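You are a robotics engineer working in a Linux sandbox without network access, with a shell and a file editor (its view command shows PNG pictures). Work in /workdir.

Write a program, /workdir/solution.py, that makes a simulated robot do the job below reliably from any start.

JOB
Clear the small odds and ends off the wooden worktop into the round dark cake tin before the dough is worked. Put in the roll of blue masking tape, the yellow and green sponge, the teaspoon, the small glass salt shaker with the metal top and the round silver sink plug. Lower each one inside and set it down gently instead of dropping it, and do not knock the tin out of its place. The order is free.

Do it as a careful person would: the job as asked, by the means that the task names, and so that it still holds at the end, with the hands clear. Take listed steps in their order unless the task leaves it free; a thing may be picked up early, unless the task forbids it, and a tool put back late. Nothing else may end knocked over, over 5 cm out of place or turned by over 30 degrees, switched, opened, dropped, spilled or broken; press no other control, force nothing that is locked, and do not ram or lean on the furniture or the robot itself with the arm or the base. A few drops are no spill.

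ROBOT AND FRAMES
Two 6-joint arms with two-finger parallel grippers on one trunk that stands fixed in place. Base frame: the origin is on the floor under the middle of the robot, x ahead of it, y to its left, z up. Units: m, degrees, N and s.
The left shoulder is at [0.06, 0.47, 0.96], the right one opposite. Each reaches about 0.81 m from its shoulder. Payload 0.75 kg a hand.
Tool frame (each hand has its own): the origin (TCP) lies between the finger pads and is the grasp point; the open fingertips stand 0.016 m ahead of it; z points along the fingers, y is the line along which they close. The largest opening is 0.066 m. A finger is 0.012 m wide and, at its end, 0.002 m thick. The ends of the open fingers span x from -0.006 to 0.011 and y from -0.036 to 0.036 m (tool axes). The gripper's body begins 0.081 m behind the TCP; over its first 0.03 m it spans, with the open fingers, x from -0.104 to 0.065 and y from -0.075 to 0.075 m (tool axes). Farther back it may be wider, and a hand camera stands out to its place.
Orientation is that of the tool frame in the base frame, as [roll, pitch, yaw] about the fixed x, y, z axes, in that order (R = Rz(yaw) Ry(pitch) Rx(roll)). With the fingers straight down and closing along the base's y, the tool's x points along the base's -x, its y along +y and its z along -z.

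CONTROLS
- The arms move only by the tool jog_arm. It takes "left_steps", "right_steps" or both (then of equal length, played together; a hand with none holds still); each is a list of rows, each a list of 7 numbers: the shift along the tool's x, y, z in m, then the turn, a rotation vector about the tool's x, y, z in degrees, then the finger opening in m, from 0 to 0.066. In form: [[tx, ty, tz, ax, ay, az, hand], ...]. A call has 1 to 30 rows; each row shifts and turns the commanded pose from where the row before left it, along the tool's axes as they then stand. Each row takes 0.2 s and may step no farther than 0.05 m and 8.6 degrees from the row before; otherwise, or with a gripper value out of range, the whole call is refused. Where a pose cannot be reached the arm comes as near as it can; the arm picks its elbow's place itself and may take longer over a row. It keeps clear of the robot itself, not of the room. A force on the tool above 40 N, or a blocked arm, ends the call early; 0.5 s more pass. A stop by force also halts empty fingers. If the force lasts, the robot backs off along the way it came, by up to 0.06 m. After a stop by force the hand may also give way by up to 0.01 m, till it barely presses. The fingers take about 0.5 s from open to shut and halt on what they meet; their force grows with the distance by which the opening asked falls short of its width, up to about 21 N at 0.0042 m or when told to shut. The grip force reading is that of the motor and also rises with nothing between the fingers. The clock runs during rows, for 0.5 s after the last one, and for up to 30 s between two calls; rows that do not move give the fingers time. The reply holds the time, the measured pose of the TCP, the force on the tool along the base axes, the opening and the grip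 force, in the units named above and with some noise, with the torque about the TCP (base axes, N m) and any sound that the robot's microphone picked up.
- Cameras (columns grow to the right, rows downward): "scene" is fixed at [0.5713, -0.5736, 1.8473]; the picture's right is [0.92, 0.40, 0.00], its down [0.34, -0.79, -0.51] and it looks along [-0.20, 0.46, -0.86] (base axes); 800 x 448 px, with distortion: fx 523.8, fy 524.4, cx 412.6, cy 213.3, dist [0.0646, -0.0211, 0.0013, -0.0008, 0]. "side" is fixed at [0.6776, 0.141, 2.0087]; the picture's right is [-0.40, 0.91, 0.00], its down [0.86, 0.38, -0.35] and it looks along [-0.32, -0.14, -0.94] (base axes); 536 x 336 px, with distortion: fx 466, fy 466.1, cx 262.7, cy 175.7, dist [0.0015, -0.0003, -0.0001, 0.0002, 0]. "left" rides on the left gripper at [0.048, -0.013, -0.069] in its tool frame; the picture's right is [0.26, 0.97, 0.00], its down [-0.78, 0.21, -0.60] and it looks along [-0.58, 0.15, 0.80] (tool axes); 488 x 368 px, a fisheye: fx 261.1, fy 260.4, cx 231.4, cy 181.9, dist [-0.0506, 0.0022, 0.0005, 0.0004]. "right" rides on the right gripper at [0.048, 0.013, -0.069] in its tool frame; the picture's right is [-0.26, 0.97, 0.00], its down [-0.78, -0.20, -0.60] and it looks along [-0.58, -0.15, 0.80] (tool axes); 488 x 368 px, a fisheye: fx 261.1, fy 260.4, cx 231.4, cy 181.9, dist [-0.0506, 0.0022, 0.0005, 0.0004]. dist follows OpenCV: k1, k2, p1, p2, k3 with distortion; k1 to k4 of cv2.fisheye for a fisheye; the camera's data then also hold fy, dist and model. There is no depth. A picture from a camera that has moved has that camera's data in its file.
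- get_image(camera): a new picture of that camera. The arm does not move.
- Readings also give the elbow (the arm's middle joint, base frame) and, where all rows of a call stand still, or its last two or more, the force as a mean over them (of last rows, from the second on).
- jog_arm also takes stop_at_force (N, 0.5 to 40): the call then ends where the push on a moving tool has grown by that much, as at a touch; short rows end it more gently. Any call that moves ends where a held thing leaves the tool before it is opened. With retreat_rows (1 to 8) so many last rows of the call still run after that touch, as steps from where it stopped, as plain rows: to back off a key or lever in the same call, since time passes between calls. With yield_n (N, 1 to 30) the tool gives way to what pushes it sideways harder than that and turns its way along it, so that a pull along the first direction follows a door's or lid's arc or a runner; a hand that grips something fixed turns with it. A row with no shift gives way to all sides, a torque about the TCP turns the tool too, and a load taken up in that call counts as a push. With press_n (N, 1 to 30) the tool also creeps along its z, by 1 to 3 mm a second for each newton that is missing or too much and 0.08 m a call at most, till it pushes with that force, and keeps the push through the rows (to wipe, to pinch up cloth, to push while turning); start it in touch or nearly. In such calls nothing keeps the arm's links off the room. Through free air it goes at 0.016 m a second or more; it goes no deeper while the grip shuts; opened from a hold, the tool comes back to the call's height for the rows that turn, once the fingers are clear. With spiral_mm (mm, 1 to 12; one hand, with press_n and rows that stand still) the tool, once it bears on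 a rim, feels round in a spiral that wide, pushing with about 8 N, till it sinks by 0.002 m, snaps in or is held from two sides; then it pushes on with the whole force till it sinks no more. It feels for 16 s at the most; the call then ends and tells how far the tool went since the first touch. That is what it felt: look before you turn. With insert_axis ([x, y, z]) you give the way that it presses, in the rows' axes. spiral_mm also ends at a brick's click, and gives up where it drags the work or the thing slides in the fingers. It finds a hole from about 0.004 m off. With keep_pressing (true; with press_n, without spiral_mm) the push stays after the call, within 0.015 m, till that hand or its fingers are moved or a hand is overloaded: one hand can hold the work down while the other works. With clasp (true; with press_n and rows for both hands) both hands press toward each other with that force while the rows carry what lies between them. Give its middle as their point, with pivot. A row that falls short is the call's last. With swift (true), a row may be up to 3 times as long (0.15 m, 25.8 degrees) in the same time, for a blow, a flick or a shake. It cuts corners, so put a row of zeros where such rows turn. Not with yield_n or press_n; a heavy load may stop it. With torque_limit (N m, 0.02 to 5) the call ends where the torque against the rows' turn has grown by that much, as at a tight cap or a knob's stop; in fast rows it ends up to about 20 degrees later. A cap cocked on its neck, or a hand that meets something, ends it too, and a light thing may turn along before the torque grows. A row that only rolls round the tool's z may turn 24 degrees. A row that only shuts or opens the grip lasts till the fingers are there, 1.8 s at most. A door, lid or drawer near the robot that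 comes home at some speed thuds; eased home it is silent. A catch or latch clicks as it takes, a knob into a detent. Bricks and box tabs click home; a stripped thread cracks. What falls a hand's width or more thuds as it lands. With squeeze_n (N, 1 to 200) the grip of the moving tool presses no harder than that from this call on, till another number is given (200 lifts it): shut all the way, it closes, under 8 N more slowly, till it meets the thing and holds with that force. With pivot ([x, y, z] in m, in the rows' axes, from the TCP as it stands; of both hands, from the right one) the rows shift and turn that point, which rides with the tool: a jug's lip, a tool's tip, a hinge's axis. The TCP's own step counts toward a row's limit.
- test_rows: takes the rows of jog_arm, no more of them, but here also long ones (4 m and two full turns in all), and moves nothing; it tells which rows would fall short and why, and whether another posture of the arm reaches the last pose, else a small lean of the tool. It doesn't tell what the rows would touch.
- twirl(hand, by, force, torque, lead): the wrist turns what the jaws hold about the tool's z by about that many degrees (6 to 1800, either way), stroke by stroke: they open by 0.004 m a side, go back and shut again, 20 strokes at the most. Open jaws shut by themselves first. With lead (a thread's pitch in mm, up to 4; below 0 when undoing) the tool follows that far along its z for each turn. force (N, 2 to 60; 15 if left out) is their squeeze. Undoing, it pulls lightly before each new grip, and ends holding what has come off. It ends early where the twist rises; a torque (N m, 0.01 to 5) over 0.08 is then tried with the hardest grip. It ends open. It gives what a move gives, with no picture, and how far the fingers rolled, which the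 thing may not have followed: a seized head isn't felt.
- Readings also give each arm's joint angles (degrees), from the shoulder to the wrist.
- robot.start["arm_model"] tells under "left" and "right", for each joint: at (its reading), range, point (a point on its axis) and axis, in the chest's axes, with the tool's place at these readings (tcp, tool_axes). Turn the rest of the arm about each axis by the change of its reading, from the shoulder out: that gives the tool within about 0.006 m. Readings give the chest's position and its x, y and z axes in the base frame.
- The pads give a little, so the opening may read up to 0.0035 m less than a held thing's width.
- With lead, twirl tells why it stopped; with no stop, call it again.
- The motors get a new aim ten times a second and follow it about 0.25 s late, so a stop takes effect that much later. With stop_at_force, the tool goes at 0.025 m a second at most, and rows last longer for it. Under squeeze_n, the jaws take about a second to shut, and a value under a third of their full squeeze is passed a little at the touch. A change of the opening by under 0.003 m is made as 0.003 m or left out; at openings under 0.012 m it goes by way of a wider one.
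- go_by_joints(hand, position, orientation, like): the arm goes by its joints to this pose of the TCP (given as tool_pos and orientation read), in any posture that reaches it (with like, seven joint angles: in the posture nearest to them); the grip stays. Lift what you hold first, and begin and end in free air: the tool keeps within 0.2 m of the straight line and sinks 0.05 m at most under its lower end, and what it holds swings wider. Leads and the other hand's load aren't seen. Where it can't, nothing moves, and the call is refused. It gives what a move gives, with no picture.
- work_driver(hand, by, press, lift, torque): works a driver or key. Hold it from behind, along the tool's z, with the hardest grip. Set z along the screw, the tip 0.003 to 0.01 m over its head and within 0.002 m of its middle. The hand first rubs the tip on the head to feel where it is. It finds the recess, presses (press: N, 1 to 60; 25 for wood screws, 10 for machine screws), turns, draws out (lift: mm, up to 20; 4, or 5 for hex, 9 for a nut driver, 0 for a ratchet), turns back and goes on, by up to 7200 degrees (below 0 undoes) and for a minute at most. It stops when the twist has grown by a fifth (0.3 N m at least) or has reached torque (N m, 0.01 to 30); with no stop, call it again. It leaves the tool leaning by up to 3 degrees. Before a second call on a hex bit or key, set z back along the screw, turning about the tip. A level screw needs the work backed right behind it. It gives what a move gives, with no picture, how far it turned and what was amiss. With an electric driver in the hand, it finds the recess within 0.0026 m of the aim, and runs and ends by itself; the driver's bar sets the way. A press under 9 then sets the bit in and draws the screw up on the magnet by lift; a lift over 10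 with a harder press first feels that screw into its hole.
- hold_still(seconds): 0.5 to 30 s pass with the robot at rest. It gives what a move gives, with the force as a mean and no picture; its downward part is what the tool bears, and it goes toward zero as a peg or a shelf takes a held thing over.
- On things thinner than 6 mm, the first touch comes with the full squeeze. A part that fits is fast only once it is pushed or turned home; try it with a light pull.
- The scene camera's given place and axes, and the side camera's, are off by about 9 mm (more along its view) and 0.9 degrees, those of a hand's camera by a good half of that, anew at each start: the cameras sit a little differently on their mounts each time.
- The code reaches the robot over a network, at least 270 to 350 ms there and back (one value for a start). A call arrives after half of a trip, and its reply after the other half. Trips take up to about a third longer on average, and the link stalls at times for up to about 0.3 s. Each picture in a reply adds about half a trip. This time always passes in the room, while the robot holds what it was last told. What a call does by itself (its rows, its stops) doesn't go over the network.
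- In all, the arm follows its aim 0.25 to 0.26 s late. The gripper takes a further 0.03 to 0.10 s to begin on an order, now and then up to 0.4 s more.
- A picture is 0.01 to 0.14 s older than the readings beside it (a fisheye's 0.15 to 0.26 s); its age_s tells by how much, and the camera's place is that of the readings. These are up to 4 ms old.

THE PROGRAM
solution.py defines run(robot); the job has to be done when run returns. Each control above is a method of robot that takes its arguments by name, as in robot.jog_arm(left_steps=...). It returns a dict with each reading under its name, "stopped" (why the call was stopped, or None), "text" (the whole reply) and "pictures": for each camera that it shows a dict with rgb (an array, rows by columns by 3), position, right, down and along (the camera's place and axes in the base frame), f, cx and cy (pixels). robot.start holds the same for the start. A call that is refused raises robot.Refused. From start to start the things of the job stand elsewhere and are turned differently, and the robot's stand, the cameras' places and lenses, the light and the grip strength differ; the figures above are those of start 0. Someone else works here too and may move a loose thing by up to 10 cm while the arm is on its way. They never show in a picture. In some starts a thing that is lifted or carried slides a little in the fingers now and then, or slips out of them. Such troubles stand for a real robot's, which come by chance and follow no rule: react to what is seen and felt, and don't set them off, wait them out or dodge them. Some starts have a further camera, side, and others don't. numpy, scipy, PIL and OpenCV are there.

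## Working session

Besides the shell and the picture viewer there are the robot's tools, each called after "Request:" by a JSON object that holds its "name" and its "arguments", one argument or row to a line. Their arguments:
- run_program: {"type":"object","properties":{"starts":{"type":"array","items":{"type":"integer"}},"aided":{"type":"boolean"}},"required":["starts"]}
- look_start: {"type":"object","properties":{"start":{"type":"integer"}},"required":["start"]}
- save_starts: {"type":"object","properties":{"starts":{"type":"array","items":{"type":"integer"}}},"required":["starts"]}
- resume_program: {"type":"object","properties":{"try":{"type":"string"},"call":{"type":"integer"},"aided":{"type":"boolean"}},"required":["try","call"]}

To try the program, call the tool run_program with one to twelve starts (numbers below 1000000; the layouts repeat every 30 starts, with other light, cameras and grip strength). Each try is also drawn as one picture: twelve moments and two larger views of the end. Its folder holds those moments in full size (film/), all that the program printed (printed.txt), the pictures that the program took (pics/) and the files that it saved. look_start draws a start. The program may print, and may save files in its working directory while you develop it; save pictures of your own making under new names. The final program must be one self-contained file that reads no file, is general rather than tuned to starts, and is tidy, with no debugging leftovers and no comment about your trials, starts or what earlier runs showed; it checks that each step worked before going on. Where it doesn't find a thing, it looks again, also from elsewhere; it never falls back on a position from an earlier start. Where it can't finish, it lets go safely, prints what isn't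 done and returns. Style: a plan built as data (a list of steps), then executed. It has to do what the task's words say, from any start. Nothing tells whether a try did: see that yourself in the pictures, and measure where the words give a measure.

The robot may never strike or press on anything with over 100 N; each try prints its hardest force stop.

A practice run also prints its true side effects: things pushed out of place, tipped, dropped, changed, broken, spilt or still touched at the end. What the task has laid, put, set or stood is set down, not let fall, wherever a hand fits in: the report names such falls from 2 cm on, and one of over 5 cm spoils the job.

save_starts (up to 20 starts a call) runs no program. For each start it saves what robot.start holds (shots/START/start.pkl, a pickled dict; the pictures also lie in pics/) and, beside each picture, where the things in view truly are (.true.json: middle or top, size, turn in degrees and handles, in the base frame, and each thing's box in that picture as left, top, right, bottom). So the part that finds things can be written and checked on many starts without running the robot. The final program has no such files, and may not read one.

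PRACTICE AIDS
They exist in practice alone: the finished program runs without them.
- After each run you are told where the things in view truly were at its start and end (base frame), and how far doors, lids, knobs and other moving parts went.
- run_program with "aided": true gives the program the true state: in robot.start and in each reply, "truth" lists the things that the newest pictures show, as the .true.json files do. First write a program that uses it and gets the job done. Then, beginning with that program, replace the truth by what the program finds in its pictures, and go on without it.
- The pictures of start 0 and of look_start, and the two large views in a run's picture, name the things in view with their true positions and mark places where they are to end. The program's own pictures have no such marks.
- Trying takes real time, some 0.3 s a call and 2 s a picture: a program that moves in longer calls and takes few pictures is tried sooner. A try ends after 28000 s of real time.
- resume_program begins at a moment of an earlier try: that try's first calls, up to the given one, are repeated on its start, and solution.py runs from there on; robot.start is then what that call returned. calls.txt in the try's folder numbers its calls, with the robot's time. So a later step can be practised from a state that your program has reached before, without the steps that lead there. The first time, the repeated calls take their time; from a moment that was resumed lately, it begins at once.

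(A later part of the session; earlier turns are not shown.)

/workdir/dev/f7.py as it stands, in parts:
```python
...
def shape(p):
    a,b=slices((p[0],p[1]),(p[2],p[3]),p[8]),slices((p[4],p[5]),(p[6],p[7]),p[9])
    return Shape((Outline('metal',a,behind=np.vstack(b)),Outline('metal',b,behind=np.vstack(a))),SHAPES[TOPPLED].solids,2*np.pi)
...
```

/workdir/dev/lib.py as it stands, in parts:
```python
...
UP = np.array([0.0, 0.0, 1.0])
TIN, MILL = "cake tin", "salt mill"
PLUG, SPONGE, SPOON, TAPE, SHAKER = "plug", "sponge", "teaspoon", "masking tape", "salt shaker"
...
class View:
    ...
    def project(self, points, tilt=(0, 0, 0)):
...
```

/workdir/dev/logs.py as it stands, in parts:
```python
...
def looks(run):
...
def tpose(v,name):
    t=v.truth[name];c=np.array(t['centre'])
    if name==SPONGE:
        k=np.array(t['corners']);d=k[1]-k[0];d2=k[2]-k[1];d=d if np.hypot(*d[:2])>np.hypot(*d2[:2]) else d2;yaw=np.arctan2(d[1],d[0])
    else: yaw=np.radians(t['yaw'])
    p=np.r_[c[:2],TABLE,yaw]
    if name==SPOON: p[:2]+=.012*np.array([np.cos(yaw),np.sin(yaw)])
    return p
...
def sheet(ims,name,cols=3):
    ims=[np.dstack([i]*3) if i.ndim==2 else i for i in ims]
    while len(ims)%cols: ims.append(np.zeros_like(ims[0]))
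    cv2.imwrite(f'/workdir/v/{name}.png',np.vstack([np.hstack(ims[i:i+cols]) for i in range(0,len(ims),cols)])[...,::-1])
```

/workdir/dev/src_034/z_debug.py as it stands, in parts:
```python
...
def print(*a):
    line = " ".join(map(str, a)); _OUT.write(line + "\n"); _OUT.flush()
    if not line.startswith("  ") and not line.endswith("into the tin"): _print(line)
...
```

View /workdir/v/a.png

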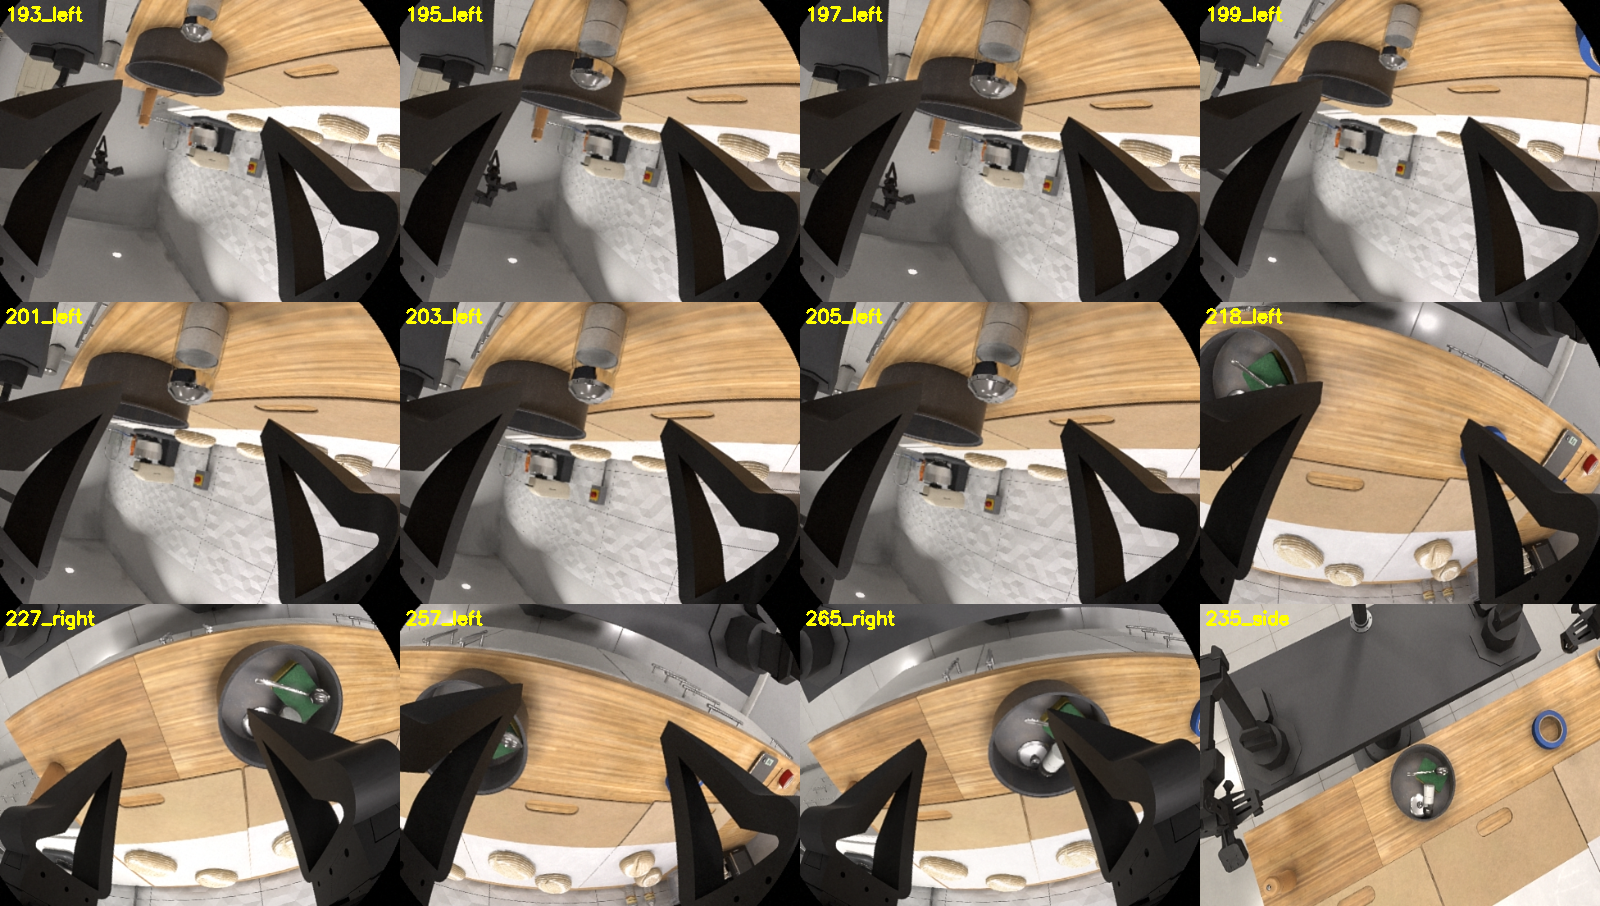

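View /workdir/v/b.png

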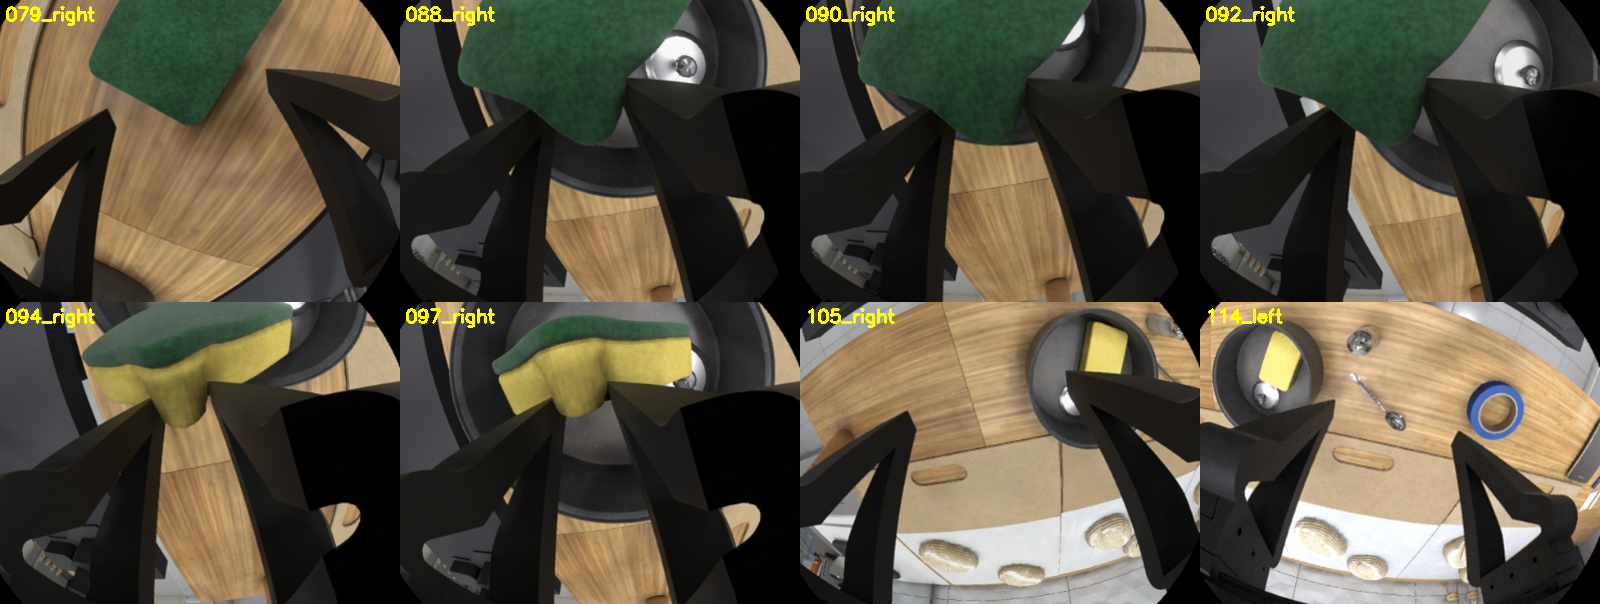

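```bash
cd /workdir; python - <<'EOF'
import glob,re,collections,os
C=collections.Counter(); n=0; rows=collections.Counter()
for d in sorted(glob.glob('runs/0*')):
    k=int(d[5:8])
    if k<13: continue
    f=d+'/full.txt' if os.path.exists(d+'/full.txt') else d+'/printed.txt'
    if not os.path.exists(f): continue
    n+=1; cur=None
    for l in open(f):
        m=re.match(r'([a-z ]+): (left|right) hand',l)
        if m: cur=m[1]
        if 'load has left' in l: C[cur]+=1
        if l.startswith('Not done'): print(d,l.strip())
print(n,C)
EOF
grep -l 'left the tool' runs/*/full.txt | while read f; do grep -B0 'left the tool' $f | sed "s|^ *|$(dirname $f | cut -c6-) |" | cut -c1-120; done | tail -60
```

```text
runs/013_start10 Not done: teaspoon
runs/013_start26 Not done: teaspoon, salt shaker
runs/013_start3 Not done: salt shaker
runs/014_start0 Not done: masking tape
runs/014_start11 Not done: masking tape
runs/015_start23 Not done: salt shaker
runs/018_start101 Not done: salt shaker
runs/026_start134 Not done: masking tape
runs/029_start56 Not done: teaspoon
runs/031_start147 Not done: the sponge is not in the tin
runs/035_start173 Not done: the sponge slipped over the tin and was not set down
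runs/035_start175 Not done: the salt shaker slipped over the tin and was not set down
167 Counter({'masking tape': 17, 'salt shaker': 15, 'plug': 13, 'teaspoon': 13, 'sponge': 1})
011_start7 --
011_start7 <run_path>.Setback: the right hand ended 28 mm short (stopped in row 2 (right hand): the held thing left the 
012_start1 [112s r 5r  [0.422, -0.4072, 0.9581] w36.2 g0.8 F[0.7, 0.4, 1.1] stopped in row 5 (right hand): the held thin
012_start1 4 setback the right hand ended 2 mm short (stopped in row 5 (right hand): the held thing left the tool; the c
012_start8 [118s r 5r  [0.4178, -0.4007, 0.9613] w33.9 g0.4 F[4.3, 0.8, 1.2] stopped in row 5 (right hand): the held thi
012_start8 4 setback the right hand ended 1 mm short (stopped in row 5 (right hand): the held thing left the tool; the c
013_start0 [86s r 5r  [0.4431, -0.1837, 0.9556] w0.0 g15.7 F[-1.3, -2.9, -0.9] stopped in row 5 (right hand): the held t
013_start0 --
013_start0 [309s l 20r  [0.3544, -0.0978, 1.0403] w0.0 g16.2 F[-8.5, 17.2, -8.9] stopped in row 6 (left hand): the held 
013_start10 [81s r 25r  [0.3531, -0.3588, 0.997] w0.0 g20.9 F[-2.3, -1.2, -2.5] stopped in row 8 (right hand): the held 
013_start10 --
013_start10 [157s r 21r  [0.4298, -0.26, 1.0278] w0.0 g20.8 F[3.3, 1.7, 1.9] stopped in row 11 (right hand): the held th
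013_start10 --
013_start10 [360s l 30r  [0.4589, 0.2717, 1.0269] w0.0 g18.3 F[-2.1, 2.7, -3.3] stopped in row 13 (left hand): the held 
013_start13 [208s l 5r  [0.3754, 0.1233, 0.9482] w0.0 g26.1 F[3.4, -4.0, 1.9] stopped in row 5 (left hand): the held thi
013_start2 [84s r 19r  [0.3006, -0.2462, 1.0198] w0.0 g25.8 F[2.0, -0.3, 3.0] stopped in row 9 (right hand): the held th
013_start3 [197s l 5r  [0.4495, 0.1547, 0.9474] w0.0 g19.8 F[0.6, -0.1, 0.6] stopped in row 5 (left hand): the held thin
014_start0 [759s l 26r  [0.415, 0.2467, 1.0235] w0.0 g15.0 F[-0.3, -1.5, 1.6] stopped in row 11 (left hand): the held th
014_start0 --
014_start0 [1038s l 5r  [0.3678, 0.2802, 0.9503] w0.0 g16.8 F[-2.3, 0.2, -1.7] stopped in row 5 (left hand): the held th
014_start11 [442s l 5r  [0.3827, 0.2779, 0.9469] w0.0 g24.9 F[2.4, -0.1, 0.7] stopped in row 5 (left hand): the held thi
014_start11 --
014_start11 [626s l 5r  [0.3695, 0.2823, 0.9446] w0.0 g26.0 F[3.7, 0.3, 2.4] stopped in row 5 (left hand): the held thin
014_start12 [442s l 5r  [0.4222, 0.4533, 0.9562] w0.0 g23.0 F[1.9, -0.5, 1.5] stopped in row 5 (left hand): the held thi
014_start20 [574s l 27r  [0.4633, 0.1588, 1.0099] w0.0 g23.9 F[-2.8, 2.6, -3.0] stopped in row 12 (left hand): the held 
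014_start27 [228s r 5r  [0.4187, -0.3209, 0.9592] w0.0 g25.1 F[-2.9, -1.3, -2.1] stopped in row 5 (right hand): the held
014_start27 --
014_start27 [667s l 21r  [0.4038, 0.1945, 1.0401] w0.0 g22.4 F[-0.5, 1.3, 0.5] stopped in row 7 (left hand): the held th
015_start11 [234s l 19r  [0.4773, 0.1144, 1.0126] w0.0 g25.7 F[1.8, -2.0, 0.6] stopped in row 4 (left hand): the held th
015_start11 --
015_start11 [314s l 5r  [0.4578, 0.1172, 0.949] w0.0 g25.2 F[4.2, -4.5, 3.4] stopped in row 5 (left hand): the held thin
015_start24 [351s l 25r  [0.3763, 0.174, 1.0568] w0.0 g25.2 F[1.6, -2.5, 1.0] stopped in row 10 (left hand): the held th
015_start44 [214s l 5r  [0.5071, 0.1578, 0.9532] w0.0 g26.0 F[-0.1, -0.5, -0.4] stopped in row 5 (left hand): the held t
015_start44 --
015_start44 [471s l 30r  [0.4384, 0.4004, 0.9778] w0.0 g23.8 F[0.9, -0.1, 0.8] stopped in row 9 (left hand): the held th
016_start15 [300s l 25r  [0.31, 0.2232, 1.0289] w0.0 g20.2 F[-2.1, -1.2, -0.7] stopped in row 5 (left hand): the held th
016_start23 [213s l 30r  [0.4607, 0.1688, 1.0111] w0.0 g25.7 F[10.5, -4.9, 5.8] stopped in row 4 (left hand): the held t
016_start37 [326s l 5r  [0.2807, 0.4092, 0.9531] w0.0 g20.2 F[-1.6, -1.0, -2.2] stopped in row 5 (left hand): the held t
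018_start101 [288s l 17r  [0.3832, 0.0569, 1.07] w0.0 g24.2 F[3.5, -4.3, 3.0] stopped in row 11 (left hand): the held th
018_start104 [97s r 5r  [0.4435, -0.3369, 0.9548] w0.0 g20.0 F[0.5, -0.5, -0.2] stopped in row 5 (right hand): the held 
018_start60 [356s l 5r  [0.5076, 0.2644, 0.9514] w0.0 g25.9 F[10.4, -2.9, 2.2] stopped in row 5 (left hand): the held th
018_start72 [308s l 12r  [0.3241, 0.1188, 1.0152] w0.0 g17.9 F[-3.5, 3.8, -3.1] stopped in row 7 (left hand): the held t
018_start86 [237s l 30r  [0.4562, 0.0607, 1.0502] w0.0 g24.4 F[1.3, -1.6, 0.6] stopped in row 7 (left hand): the held th
018_start87 [160s l 21r  [0.3919, 0.1334, 1.0298] w0.0 g26.0 F[7.4, -13.2, 1.4] stopped in row 7 (left hand): the held t
018_start87 --
018_start87 [401s l 30r  [0.5096, 0.2284, 1.0421] w0.0 g24.8 F[1.4, -1.7, 1.9] stopped in row 6 (left hand): the held th
029_start134 [365s r 5r  [0.3857, 0.1002, 1.0093] w0.0 g17.8 F[4.9, 8.5, 3.4] stopped in row 5 (right hand): the held th
029_start78 [493s l 30r  [0.4392, 0.352, 0.9734] w0.0 g25.1 F[-2.4, 0.6, -0.3] stopped in row 5 (left hand): the held th
030_start86 [428s r 20r  [0.4383, -0.0387, 1.0756] w0.0 g25.3 F[0.4, 1.0, 0.5] stopped in row 13 (right hand): the held 
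030_start86 --
030_start86 [524s r 13r  [0.4347, -0.1197, 1.08] w0.0 g25.4 F[-0.5, -1.8, -0.7] stopped in row 12 (right hand): the held
032_start147 [796s l 5r  [0.5133, 0.2299, 0.9433] w0.0 g18.0 F[7.6, -1.1, 2.8] stopped in row 5 (left hand): the held th
033_start207 [148s r 5r  [0.3861, -0.4161, 0.958] w0.0 g24.8 F[-3.8, -4.6, -3.6] stopped in row 5 (right hand): the held
033_start208 [122s r 5r  [0.4341, -0.2698, 0.9611] w0.0 g18.1 F[0.9, -0.4, 0.9] stopped in row 5 (right hand): the held 
033_start208 --
033_start208 [213s r 21r  [0.4379, -0.2483, 1.0116] w0.0 g17.8 F[-1.3, -1.5, -1.0] stopped in row 6 (right hand): the he
033_start208 --
033_start208 [600s l 21r  [0.3134, 0.2623, 1.0389] w0.0 g17.6 F[-4.2, 0.6, -3.6] stopped in row 5 (left hand): the held 
033_start210 [555s l 5r  [0.3765, 0.2116, 1.0028] w0.0 g19.2 F[0.8, 0.2, 0.9] stopped in row 5 (left hand): the held thi
033_start237 [127s r 20r  [0.401, -0.1519, 1.0209] w0.0 g25.7 F[-8.4, -6.8, -5.6] stopped in row 13 (right hand): the he
```

```bash
cd /workdir; cat src/x1.py | head -70; cat runs/035_start175/pics/265_right.json | head -c 600; python - <<'EOF'
import cv2,numpy as np,sys
sys.path.insert(0,'dev')
from logs import *
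ims=[]
def add(rgb,c):
    red,green,blue=cv2.split(cv2.GaussianBlur(rgb.astype(np.float32),(0,0),.7))
    warmth=(red-blue)/(red+blue+20); wood=(warmth>.15)&(red>80); wr=np.median(red[wood])
    p=np.clip((np.minimum(blue,red)/wr-.2)/.8,0,1)
    x,y=np.clip(c[0],80,rgb.shape[1]-80),np.clip(c[1],80,rgb.shape[0]-80)
    for im in (rgb,cv2.applyColorMap((p*255).astype(np.uint8),cv2.COLORMAP_TURBO)[...,::-1]):
        ims.append(cv2.resize(im[y-80:y+80,x-80:x+80],(260,260)))
for n,c in (('227_right',(340,120)),('265_right',(300,160)),('235_side',(300,200))):
    add(cv2.imread(f'runs/035_start175/pics/{n}.png')[...,::-1].copy(),c)
L=[v for v in looks('030_start86') if v.load is None and SHAKER in v.packed or 0]
L=[v for v in looks('030_start86') if v.load is None and SPOON in v.packed and TAPE not in v.packed and abs(v.pivot[1]+.1)<.13 and v.pivot[2]>1.1]
for v in L[-6:]:
    add(v.picture['rgb'],v.project(tpose(v,TIN)[:3]+.03*UP).astype(int))
sheet(ims,'a',6)
EOF
```

```text
def run(robot):
    import os, re
    S = int(re.search(r"start(\d+)", os.getcwd()).group(1))
    _JOB[0] = job = Job(_Spy(robot)); hand = job.hands["right"]; spy = job.robot
    def tp():
        t = spy.truth[SPONGE]; k = np.array(t['corners']); d = k[1]-k[0]; d2 = k[2]-k[1]
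        d = d if np.hypot(*d[:2]) > np.hypot(*d2[:2]) else d2
        return np.r_[t['centre'][:2], TABLE, np.arctan2(d[1], d[0])]
    def up(): return spy.truth[SPONGE]["centre"][2] > 0.9185
    def rows(rs):
        before = hand.joints; hand.send(rs, swift=True); hand.aim = hand.aim + hand.joints - before
    corner = S % 3 == 0
    try:
        job.go_to_lookout(hand, 0.29, 0.3); hand.look()
        job.go_to_lookout(hand, 0.29, 0.4); hand.look()
        for n in SHAPES:
            t = spy.truth.get(n)
            if t and n != SPONGE: job.poses[n] = np.r_[t["centre"][:2], TABLE, np.radians(t.get("yaw", 0))]
        job.poses[SPONGE] = tp()
        if corner:
            d = 0.019 / 2 ** 0.5
            GRIPS[SPONGE] = Grip(tuple((0.047 - d, s * (0.033 - d), 0.021, s * np.pi / 4 + y) for s in (1, -1) for y in (0, np.pi)), 0.01, 0.066, 0.066, (0.01, 0.06), 4)
        else:
            GRIPS[SPONGE] = Grip(tuple((0, 0, 0.024, y) for y in (0, np.pi)), 0.01, 0.066, 0.066, (0.01, 0.06), 4)
        step = best_step(SPONGE, job.poses[SPONGE], job.poses[SPONGE], job.solids(SPONGE))
        print("corner" if corner else "side", step.side, round(np.degrees(step.lean)))
        if not job.close_in(step): print("close_in failed")
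        for cycle in range(8):
          try:
            mode = ("plain", "pump", "shake", "quick")[(cycle + S) % 4]
            if cycle:
                job.poses[SPONGE] = tp(); job.sight(hand, SPONGE)
            pose, position, rotation = job.grasp_of(step)
            if job.room_to_pick(step) < 0.003: print("no room"); break
            hand.move(position + (0.955 - position[2]) * way_in(rotation), rotation)
            hand.move(position, rotation, speed=0.006, tolerance=0.01)
            z0 = hand.position[2]; off = ((hand.position - position) @ rotation * 1e3).round(1)
            hand.set_opening(0, squeeze_n=5)
            hand.move(hand.position + 0.03 * UP, speed=0.01)
            w = hand.width; g = _LOG[-1][2]["right_gripper_force"]
            hand.look(); held = spy.truth[SPONGE]["centre"][2]
            hand.move(np.r_[hand.position[:2], z0 + 0.001], speed=0.008)
            rise = hand.rotation.T @ UP * 0.001
            if mode == "quick": rows([[*rise * 3, 0, 0, 0, WIDE_OPEN]] * 3); hand.opening = WIDE_OPEN
            else: hand.set_opening(WIDE_OPEN, 0.004)
            if mode == "pump": rows([[*rise * 2, 0, 0, 0, x] for x in (.06, .066, .066, .06, .066, .066, .06, .066, .066)])
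            if mode == "shake": rows([[*(rise * 2 + [0, s * 0.005, 0]), 0, 0, 0, .066] for s in (1, -2, 2, -2, 2, -2, 2, -2, 1)])
            hand.move(np.r_[hand.position[:2], z0 + 0.034], speed=0.008)
            hand.look()
            print(f"{cycle} {mode} off{off} w{w * 1e3:.1f} g{g} held {held} after {spy.truth[SPONGE]['centre'][2]}", "STUCK" if up() else "")
            for k in range(5):
                if not up(): break
                fix = ("touch", "shake", "push")[(k + S + cycle) % 3]
                zs = spy.truth[SPONGE]["centre"][2] - 0.916
                hand.move(hand.position - (zs + 0.002) * UP, speed=0.01)
                if fix == "shake": rows([[0, s * 0.008, 0, 0, 0, 0, WIDE_OPEN] for s in (1, -2, 2, -2, 1)])
                if fix == "push": hand.set_opening(0.056); hand.set_opening(WIDE_OPEN)
                hand.move(np.r_[hand.position[:2], z0 + 0.034], speed=0.035)
                hand.look(); print(" retry", fix, spy.truth[SPONGE]["centre"][2])
          except Setback as s:
            print(cycle, "setback", str(s)[:110]); hand.set_opening(WIDE_OPEN); hand.move(np.r_[hand.position[:2], 0.97], tolerance=1); hand.look()
    except Exception: print(_tb.format_exc())
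    finally: print("robot", spy.t); _pk.dump(_LOG, open("log.pkl", "wb"))
{"position": [0.1753, -0.0672, 1.2279], "right": [0.242, 0.97, 0.0227], "down": [0.7488, -0.2015, 0.6314], "along": [0.6171, -0.1358, -0.7752], "f": 261.1, "cx": 231.4, "cy": 181.9, "fy": 260.4, "dist": [-0.0506, 0.0022, 0.0005, 0.0004], "model": "fisheye", "age_s": 0.218}
```

View /workdir/v/a.png

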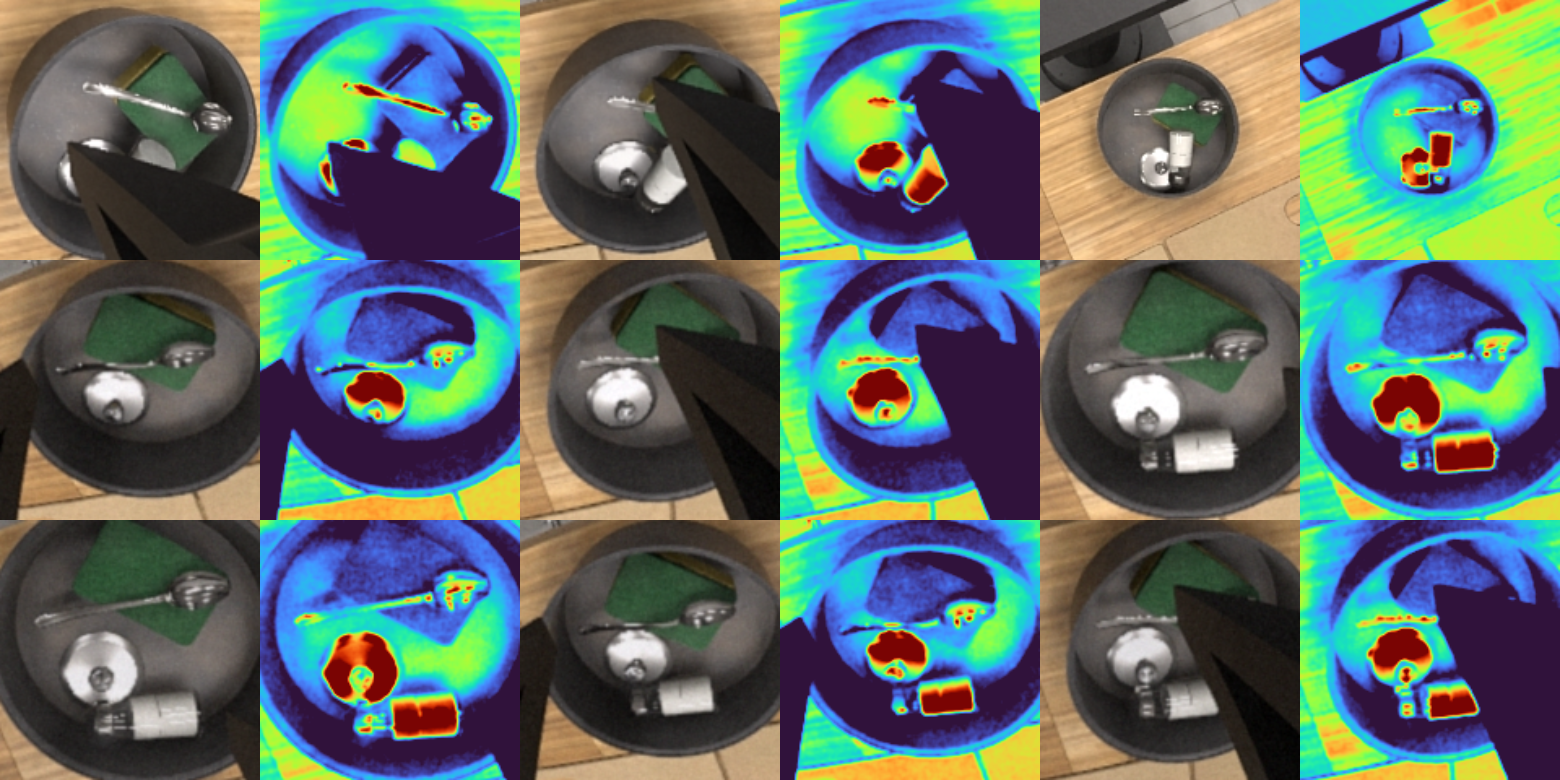

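```bash
cd /workdir; ls; wc -l src/*.py solution.py; diff solution.py dev/final_034.py && echo same; cat src/build.sh; cat src/a_shapes.py
```

```text
dev
pics
runs
shots
solution.py
src
start0
v
   228 src/a_shapes.py
    73 src/b_arm.py
   218 src/c_vision.py
   188 src/d_hand.py
   305 src/e_plan.py
   391 src/f_job.py
    65 src/x1.py
    50 src/x2.py
     7 src/x3.py
    74 src/z_debug.py
  1403 solution.py
  3002 total
same
#!/bin/bash
cd /workdir/src
cat a_shapes.py b_arm.py c_vision.py d_hand.py e_plan.py f_job.py > ../dev/lib.py
if [ "$1" = final ]; then cp ../dev/lib.py ../solution.py; else cat ../dev/lib.py ${1:-z_debug.py} $2 > ../solution.py; fi
python -m py_compile ../solution.py; rm -rf ../__pycache__
"""Clear the tape, sponge, teaspoon, salt shaker and plug off the worktop into the cake tin.

The things are found by fitting their outlines to the pictures. A plan then gives each one its
place in the tin: plug, sponge and shaker on the floor, spoon and tape on the sponge. Each step
picks one thing up under the eye of the hand camera and lowers it until it touches. After a setback
the worktop is surveyed and planned anew, and a shaker that has toppled is first stood up again.

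Lengths are in metres and angles in radians. A pose is [x, y, z, yaw] of the middle of a thing's foot.
"""

import copy
from contextlib import contextmanager
from dataclasses import dataclass

import cv2
import numpy as np
from scipy.spatial.transform import Rotation

TABLE = 0.90
TIN_FLOOR = 0.004
TIN_RIM = 0.075
UP = np.array([0.0, 0.0, 1.0])

TIN, MILL = "cake tin", "salt mill"
PLUG, SPONGE, SPOON, TAPE, SHAKER = "plug", "sponge", "teaspoon", "masking tape", "salt shaker"
TOPPLED = "toppled salt shaker"
ORDER = (PLUG, SPONGE, SPOON, SHAKER, TAPE)


class Setback(Exception):
    """A step did not go as planned."""


@contextmanager
def reported():
    """Print a setback and go on."""
    try:
        yield
    except Setback as setback:
        print(f"Setback: {setback}")


# ---------------------------------------------------------------- geometry

def turn(axis, angle):
    """Rotation matrices about one coordinate axis."""
    angle = np.asarray(angle, float)
    i, j = (axis + 1) % 3, (axis + 2) % 3
    matrix = np.zeros(angle.shape + (3, 3))
    matrix[..., axis, axis] = 1
    matrix[..., i, i] = matrix[..., j, j] = np.cos(angle)
    matrix[..., j, i] = np.sin(angle)
    matrix[..., i, j] = -np.sin(angle)
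    return matrix


def spin(vector):
    return Rotation.from_rotvec(vector).as_matrix()


def placed(points, pose):
    """Points of a thing, moved to one pose or to each of several."""
    return points @ turn(2, -pose[..., 3]) + pose[..., None, :3]


def apart(a, b):
    return float(np.hypot(a[0] - b[0], a[1] - b[1]))


def circle(radius, z, count=48):
    angle = (np.arange(count) + 0.5) * 2 * np.pi / count
    return np.c_[radius * np.cos(angle), radius * np.sin(angle), np.full(count, z)]


def rounded_box(half_x, half_y, radius, z):
    corners = circle(radius, z, 32)
    return corners + np.sign(corners) * [half_x - radius, half_y - radius, 0]


def slices(start, end, z):
    """Level cuts, the widest first, through a cone that lies along x. Its ends are given as (x, radius)."""
    corners = np.array([end, start, start, end])[:, [0, 1, 1]]
    corners[2:, 1] *= -1
    return tuple(corners * [1, np.cos(angle), np.sin(angle)] + z * UP for angle in (0, -0.8, 0.8))


def mirrored(half):
    """A closed loop from one side of it, given in millimetres."""
    half = np.array(half) / 1000
    return np.vstack([half, half[-2:0:-1] * [1, -1, 1]])


def patch(corner, first, second, step=0.011):
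    """Points that cover the parallelogram spanned from a corner by its two neighbours."""
    corner = np.array(corner)
    a, b = (np.linspace(0, end - corner, int(np.linalg.norm(end - corner) / step) + 2) for end in (first, second))
    return (corner + a[:, None] + b).reshape(-1, 3)


def clearance(points, solids):
    """Least distance of a cloud from upright rings and cylinders: (x, y, middle radius, half width, top)."""
    least = np.ones(points.shape[:-2])
    for x, y, middle, half, top in solids:
        beside = np.abs(np.hypot(points[..., 0] - x, points[..., 1] - y) - middle) - half
        above = points[..., 2] - top
        distance = np.hypot(np.maximum(beside, 0), np.maximum(above, 0)) + np.minimum(np.maximum(beside, above), 0)
        least = np.minimum(least, distance.min(-1))
    return least


# ---------------------------------------------------------------- the things

@dataclass(frozen=True)
class Outline:
    """An edge of a colour: one loop, or the hull of several. With sign -1 the colour lies outside.

    The hull of the points in behind may cover a part of it.
    """
    colour: str
    loops: tuple
    sign: int = 1
    behind: np.ndarray = None


@dataclass(frozen=True)
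class Shape:
    """How a thing looks and what room it takes. It looks the same after each period of yaw; 0 is round.

    It may show other outlines from the side. To count as seen it needs a score in the search,
    a quality of fit, a share of its outline in sight, and in a survey the support of enough views.
    """
    outlines: tuple
    solids: tuple
    period: float = 0.0
    side_outlines: tuple = ()
    least_score: float = 0.12
    least_quality: float = 0.45
    least_share: float = 0.6
    least_support: float = 0.3

    def seen_from(self, offset):
        from_side = self.side_outlines and np.hypot(*offset[:2]) > 0.68 * offset[2]
        return self.side_outlines if from_side else self.outlines

    @property
    def height(self):
        return max(solid[4] for solid in self.solids)

    @property
    def skin(self):
        return np.vstack([circle(middle + half, z, 6 + int(300 * (middle + half))) + [x, y, 0]
                          for x, y, middle, half, top in self.solids for z in (0, top)])

    @property
    def pieces(self):
        """Clouds whose hulls cover the thing. A ring is cut into sectors, so that one can see through it."""
        _, _, middle, half, top = self.solids[0]
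        if not middle:
            return self.skin[None]
        cuts = np.stack([circle(radius, z, 20) for radius in (middle - 1.5 * half, middle + half) for z in (0, top)], 1)
        return np.hstack([cuts, np.roll(cuts, 1, 0)])


@dataclass(frozen=True)
class Grip:
    """Where the pads take a thing (x, y, z, yaw and cant of the hand), how far from the fingertips, and how hard.

    A thing that sags hangs lower by that share of the distance from the pads.
    """
    holds: tuple
    depth: float
    opening: float
    release: float
    widths: tuple
    squeeze: float = 200
    sag: float = 0.0


SPOON_EDGE = mirrored([(58, 0, 8.2), (54, 6.8, 8), (45, 11, 7.4), (33, 14, 6.7), (22, 11.5, 9), (15, 5.3, 10.5),
                       (10, 1.8, 11.2), (0, 1.3, 11.9), (-7, 1.6, 12.3), (-22, 2.3, 11), (-32, 2.7, 5.6),
                       (-52, 3.4, 2.3), (-74, 4.2, 0.8), (-80, 3.4, 0.6), (-82, 0, 0.5)])
SHAKER_DOME = Outline("metal", (circle(0.0157, 0.076), circle(0.0095, 0.083)))
SHAKER_COLLAR = np.vstack([circle(0.0175, 0.064), circle(0.0175, 0.076)])
SALT_TOP = Outline("metal", (circle(0.0156, 0.0485),), behind=SHAKER_COLLAR)
SALT_COLUMN = Outline("metal", (circle(0.0163, 0.002), circle(0.0153, 0.049)), behind=SHAKER_COLLAR)
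LYING_SALT = slices((-0.042, 0.0177), (0.006, 0.016), 0.02)
LYING_CAP = slices((0.023, 0.012), (0.034, 0.012), 0.021)

SHAPES = {
    TIN: Shape((Outline("dark", (circle(0.099, 0), circle(0.104, TIN_RIM))),), ((0, 0, 0.101, 0.003, TIN_RIM),),
               least_score=0.04, least_quality=0.55, least_share=0.24),
    MILL: Shape((Outline("brown", (circle(0.026, 0.003), circle(0.0225, 0.07), circle(0.0205, 0.137))),
                 Outline("metal", (circle(0.0048, 0.175),))), ((0, 0, 0, 0.028, 0.18),),
                least_score=0.27, least_quality=0.3, least_support=0.12),
    TAPE: Shape((Outline("blue", (circle(0.0555, 0), circle(0.0555, 0.025))),
                 Outline("blue", (circle(0.0415, 0.025),), -1)), ((0, 0, 0.047, 0.009, 0.025),)),
    SPONGE: Shape((Outline("green", tuple(rounded_box(0.0466, 0.0317, 0.008, z) for z in (0.024, 0.03))),),
                  (*((x, 0, 0, 0.032, 0.031) for x in (-0.015, 0.015)),
                   *((x, y, 0, 0.009, 0.031) for x in (-0.038, 0.038) for y in (-0.023, 0.023))), np.pi),
    PLUG: Shape((Outline("metal", (circle(0.0332, 0.005),)),), ((0, 0, 0, 0.034, 0.008), (0, 0, 0, 0.009, 0.027))),
    SHAKER: Shape((SHAKER_DOME, SALT_TOP), ((0, 0, 0, 0.021, 0.088),), side_outlines=(SHAKER_DOME, SALT_COLUMN),
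                  least_score=0.1, least_quality=0.36),
    TOPPLED: Shape((Outline("metal", LYING_SALT, behind=np.vstack(LYING_CAP)),
                    Outline("metal", LYING_CAP, behind=np.vstack(LYING_SALT))),
                   tuple((x, 0, 0, 0.022, 0.042) for x in (-0.027, 0, 0.025)), 2 * np.pi,
                   least_quality=0.42, least_support=0.5),
    SPOON: Shape((Outline("metal", (SPOON_EDGE,)),),
                 ((0.043, 0, 0, 0.015, 0.009), (0.028, 0, 0, 0.015, 0.011), (-0.005, 0, 0, 0.005, 0.014),
                  (-0.03, 0, 0, 0.005, 0.008), (-0.055, 0, 0, 0.005, 0.004), (-0.077, 0, 0, 0.005, 0.003)),
                 2 * np.pi),
}

GRIPS = {
    PLUG: Grip(((0, 0, 0.021, 0, 0),), 0.006, 0.04, 0.032, (0.008, 0.024)),
    # The sponge is as wide as the open hand, so it is taken across a corner.
    SPONGE: Grip(tuple((0.033, side * 0.019, 0.02, side * np.pi / 4 + yaw, 0)
                       for side in (-1, 1) for yaw in (0, np.pi)),
                 0.01, 0.066, 0.062, (0.012, 0.052), squeeze=6, sag=0.3),
    # A canted hand reaches a spoon that lies close along the tin's wall.
    SPOON: Grip(tuple((-0.012, 0, 0.0105, yaw, cant) for yaw in (0, np.pi) for cant in (0, -0.33, 0.33)),
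                0.007, 0.026, 0.018, (0.0005, 0.01)),
    # The fingers let go wider than the diagonal of the roll's wall, so that it cannot wedge between them.
    TAPE: Grip(((0, 0.047, 0.016, 0, 0), (0, -0.047, 0.016, 0, 0)), 0.007, 0.04, 0.039, (0.011, 0.024)),
    SHAKER: Grip(((0, 0, 0.069, 0, 0),), 0.012, 0.056, 0.048, (0.025, 0.044)),
    TOPPLED: Grip(tuple((0.004, 0, 0.017, yaw, 0) for yaw in (0, np.pi)), 0.01, 0.06, 0.052, (0.025, 0.046)),
}
```

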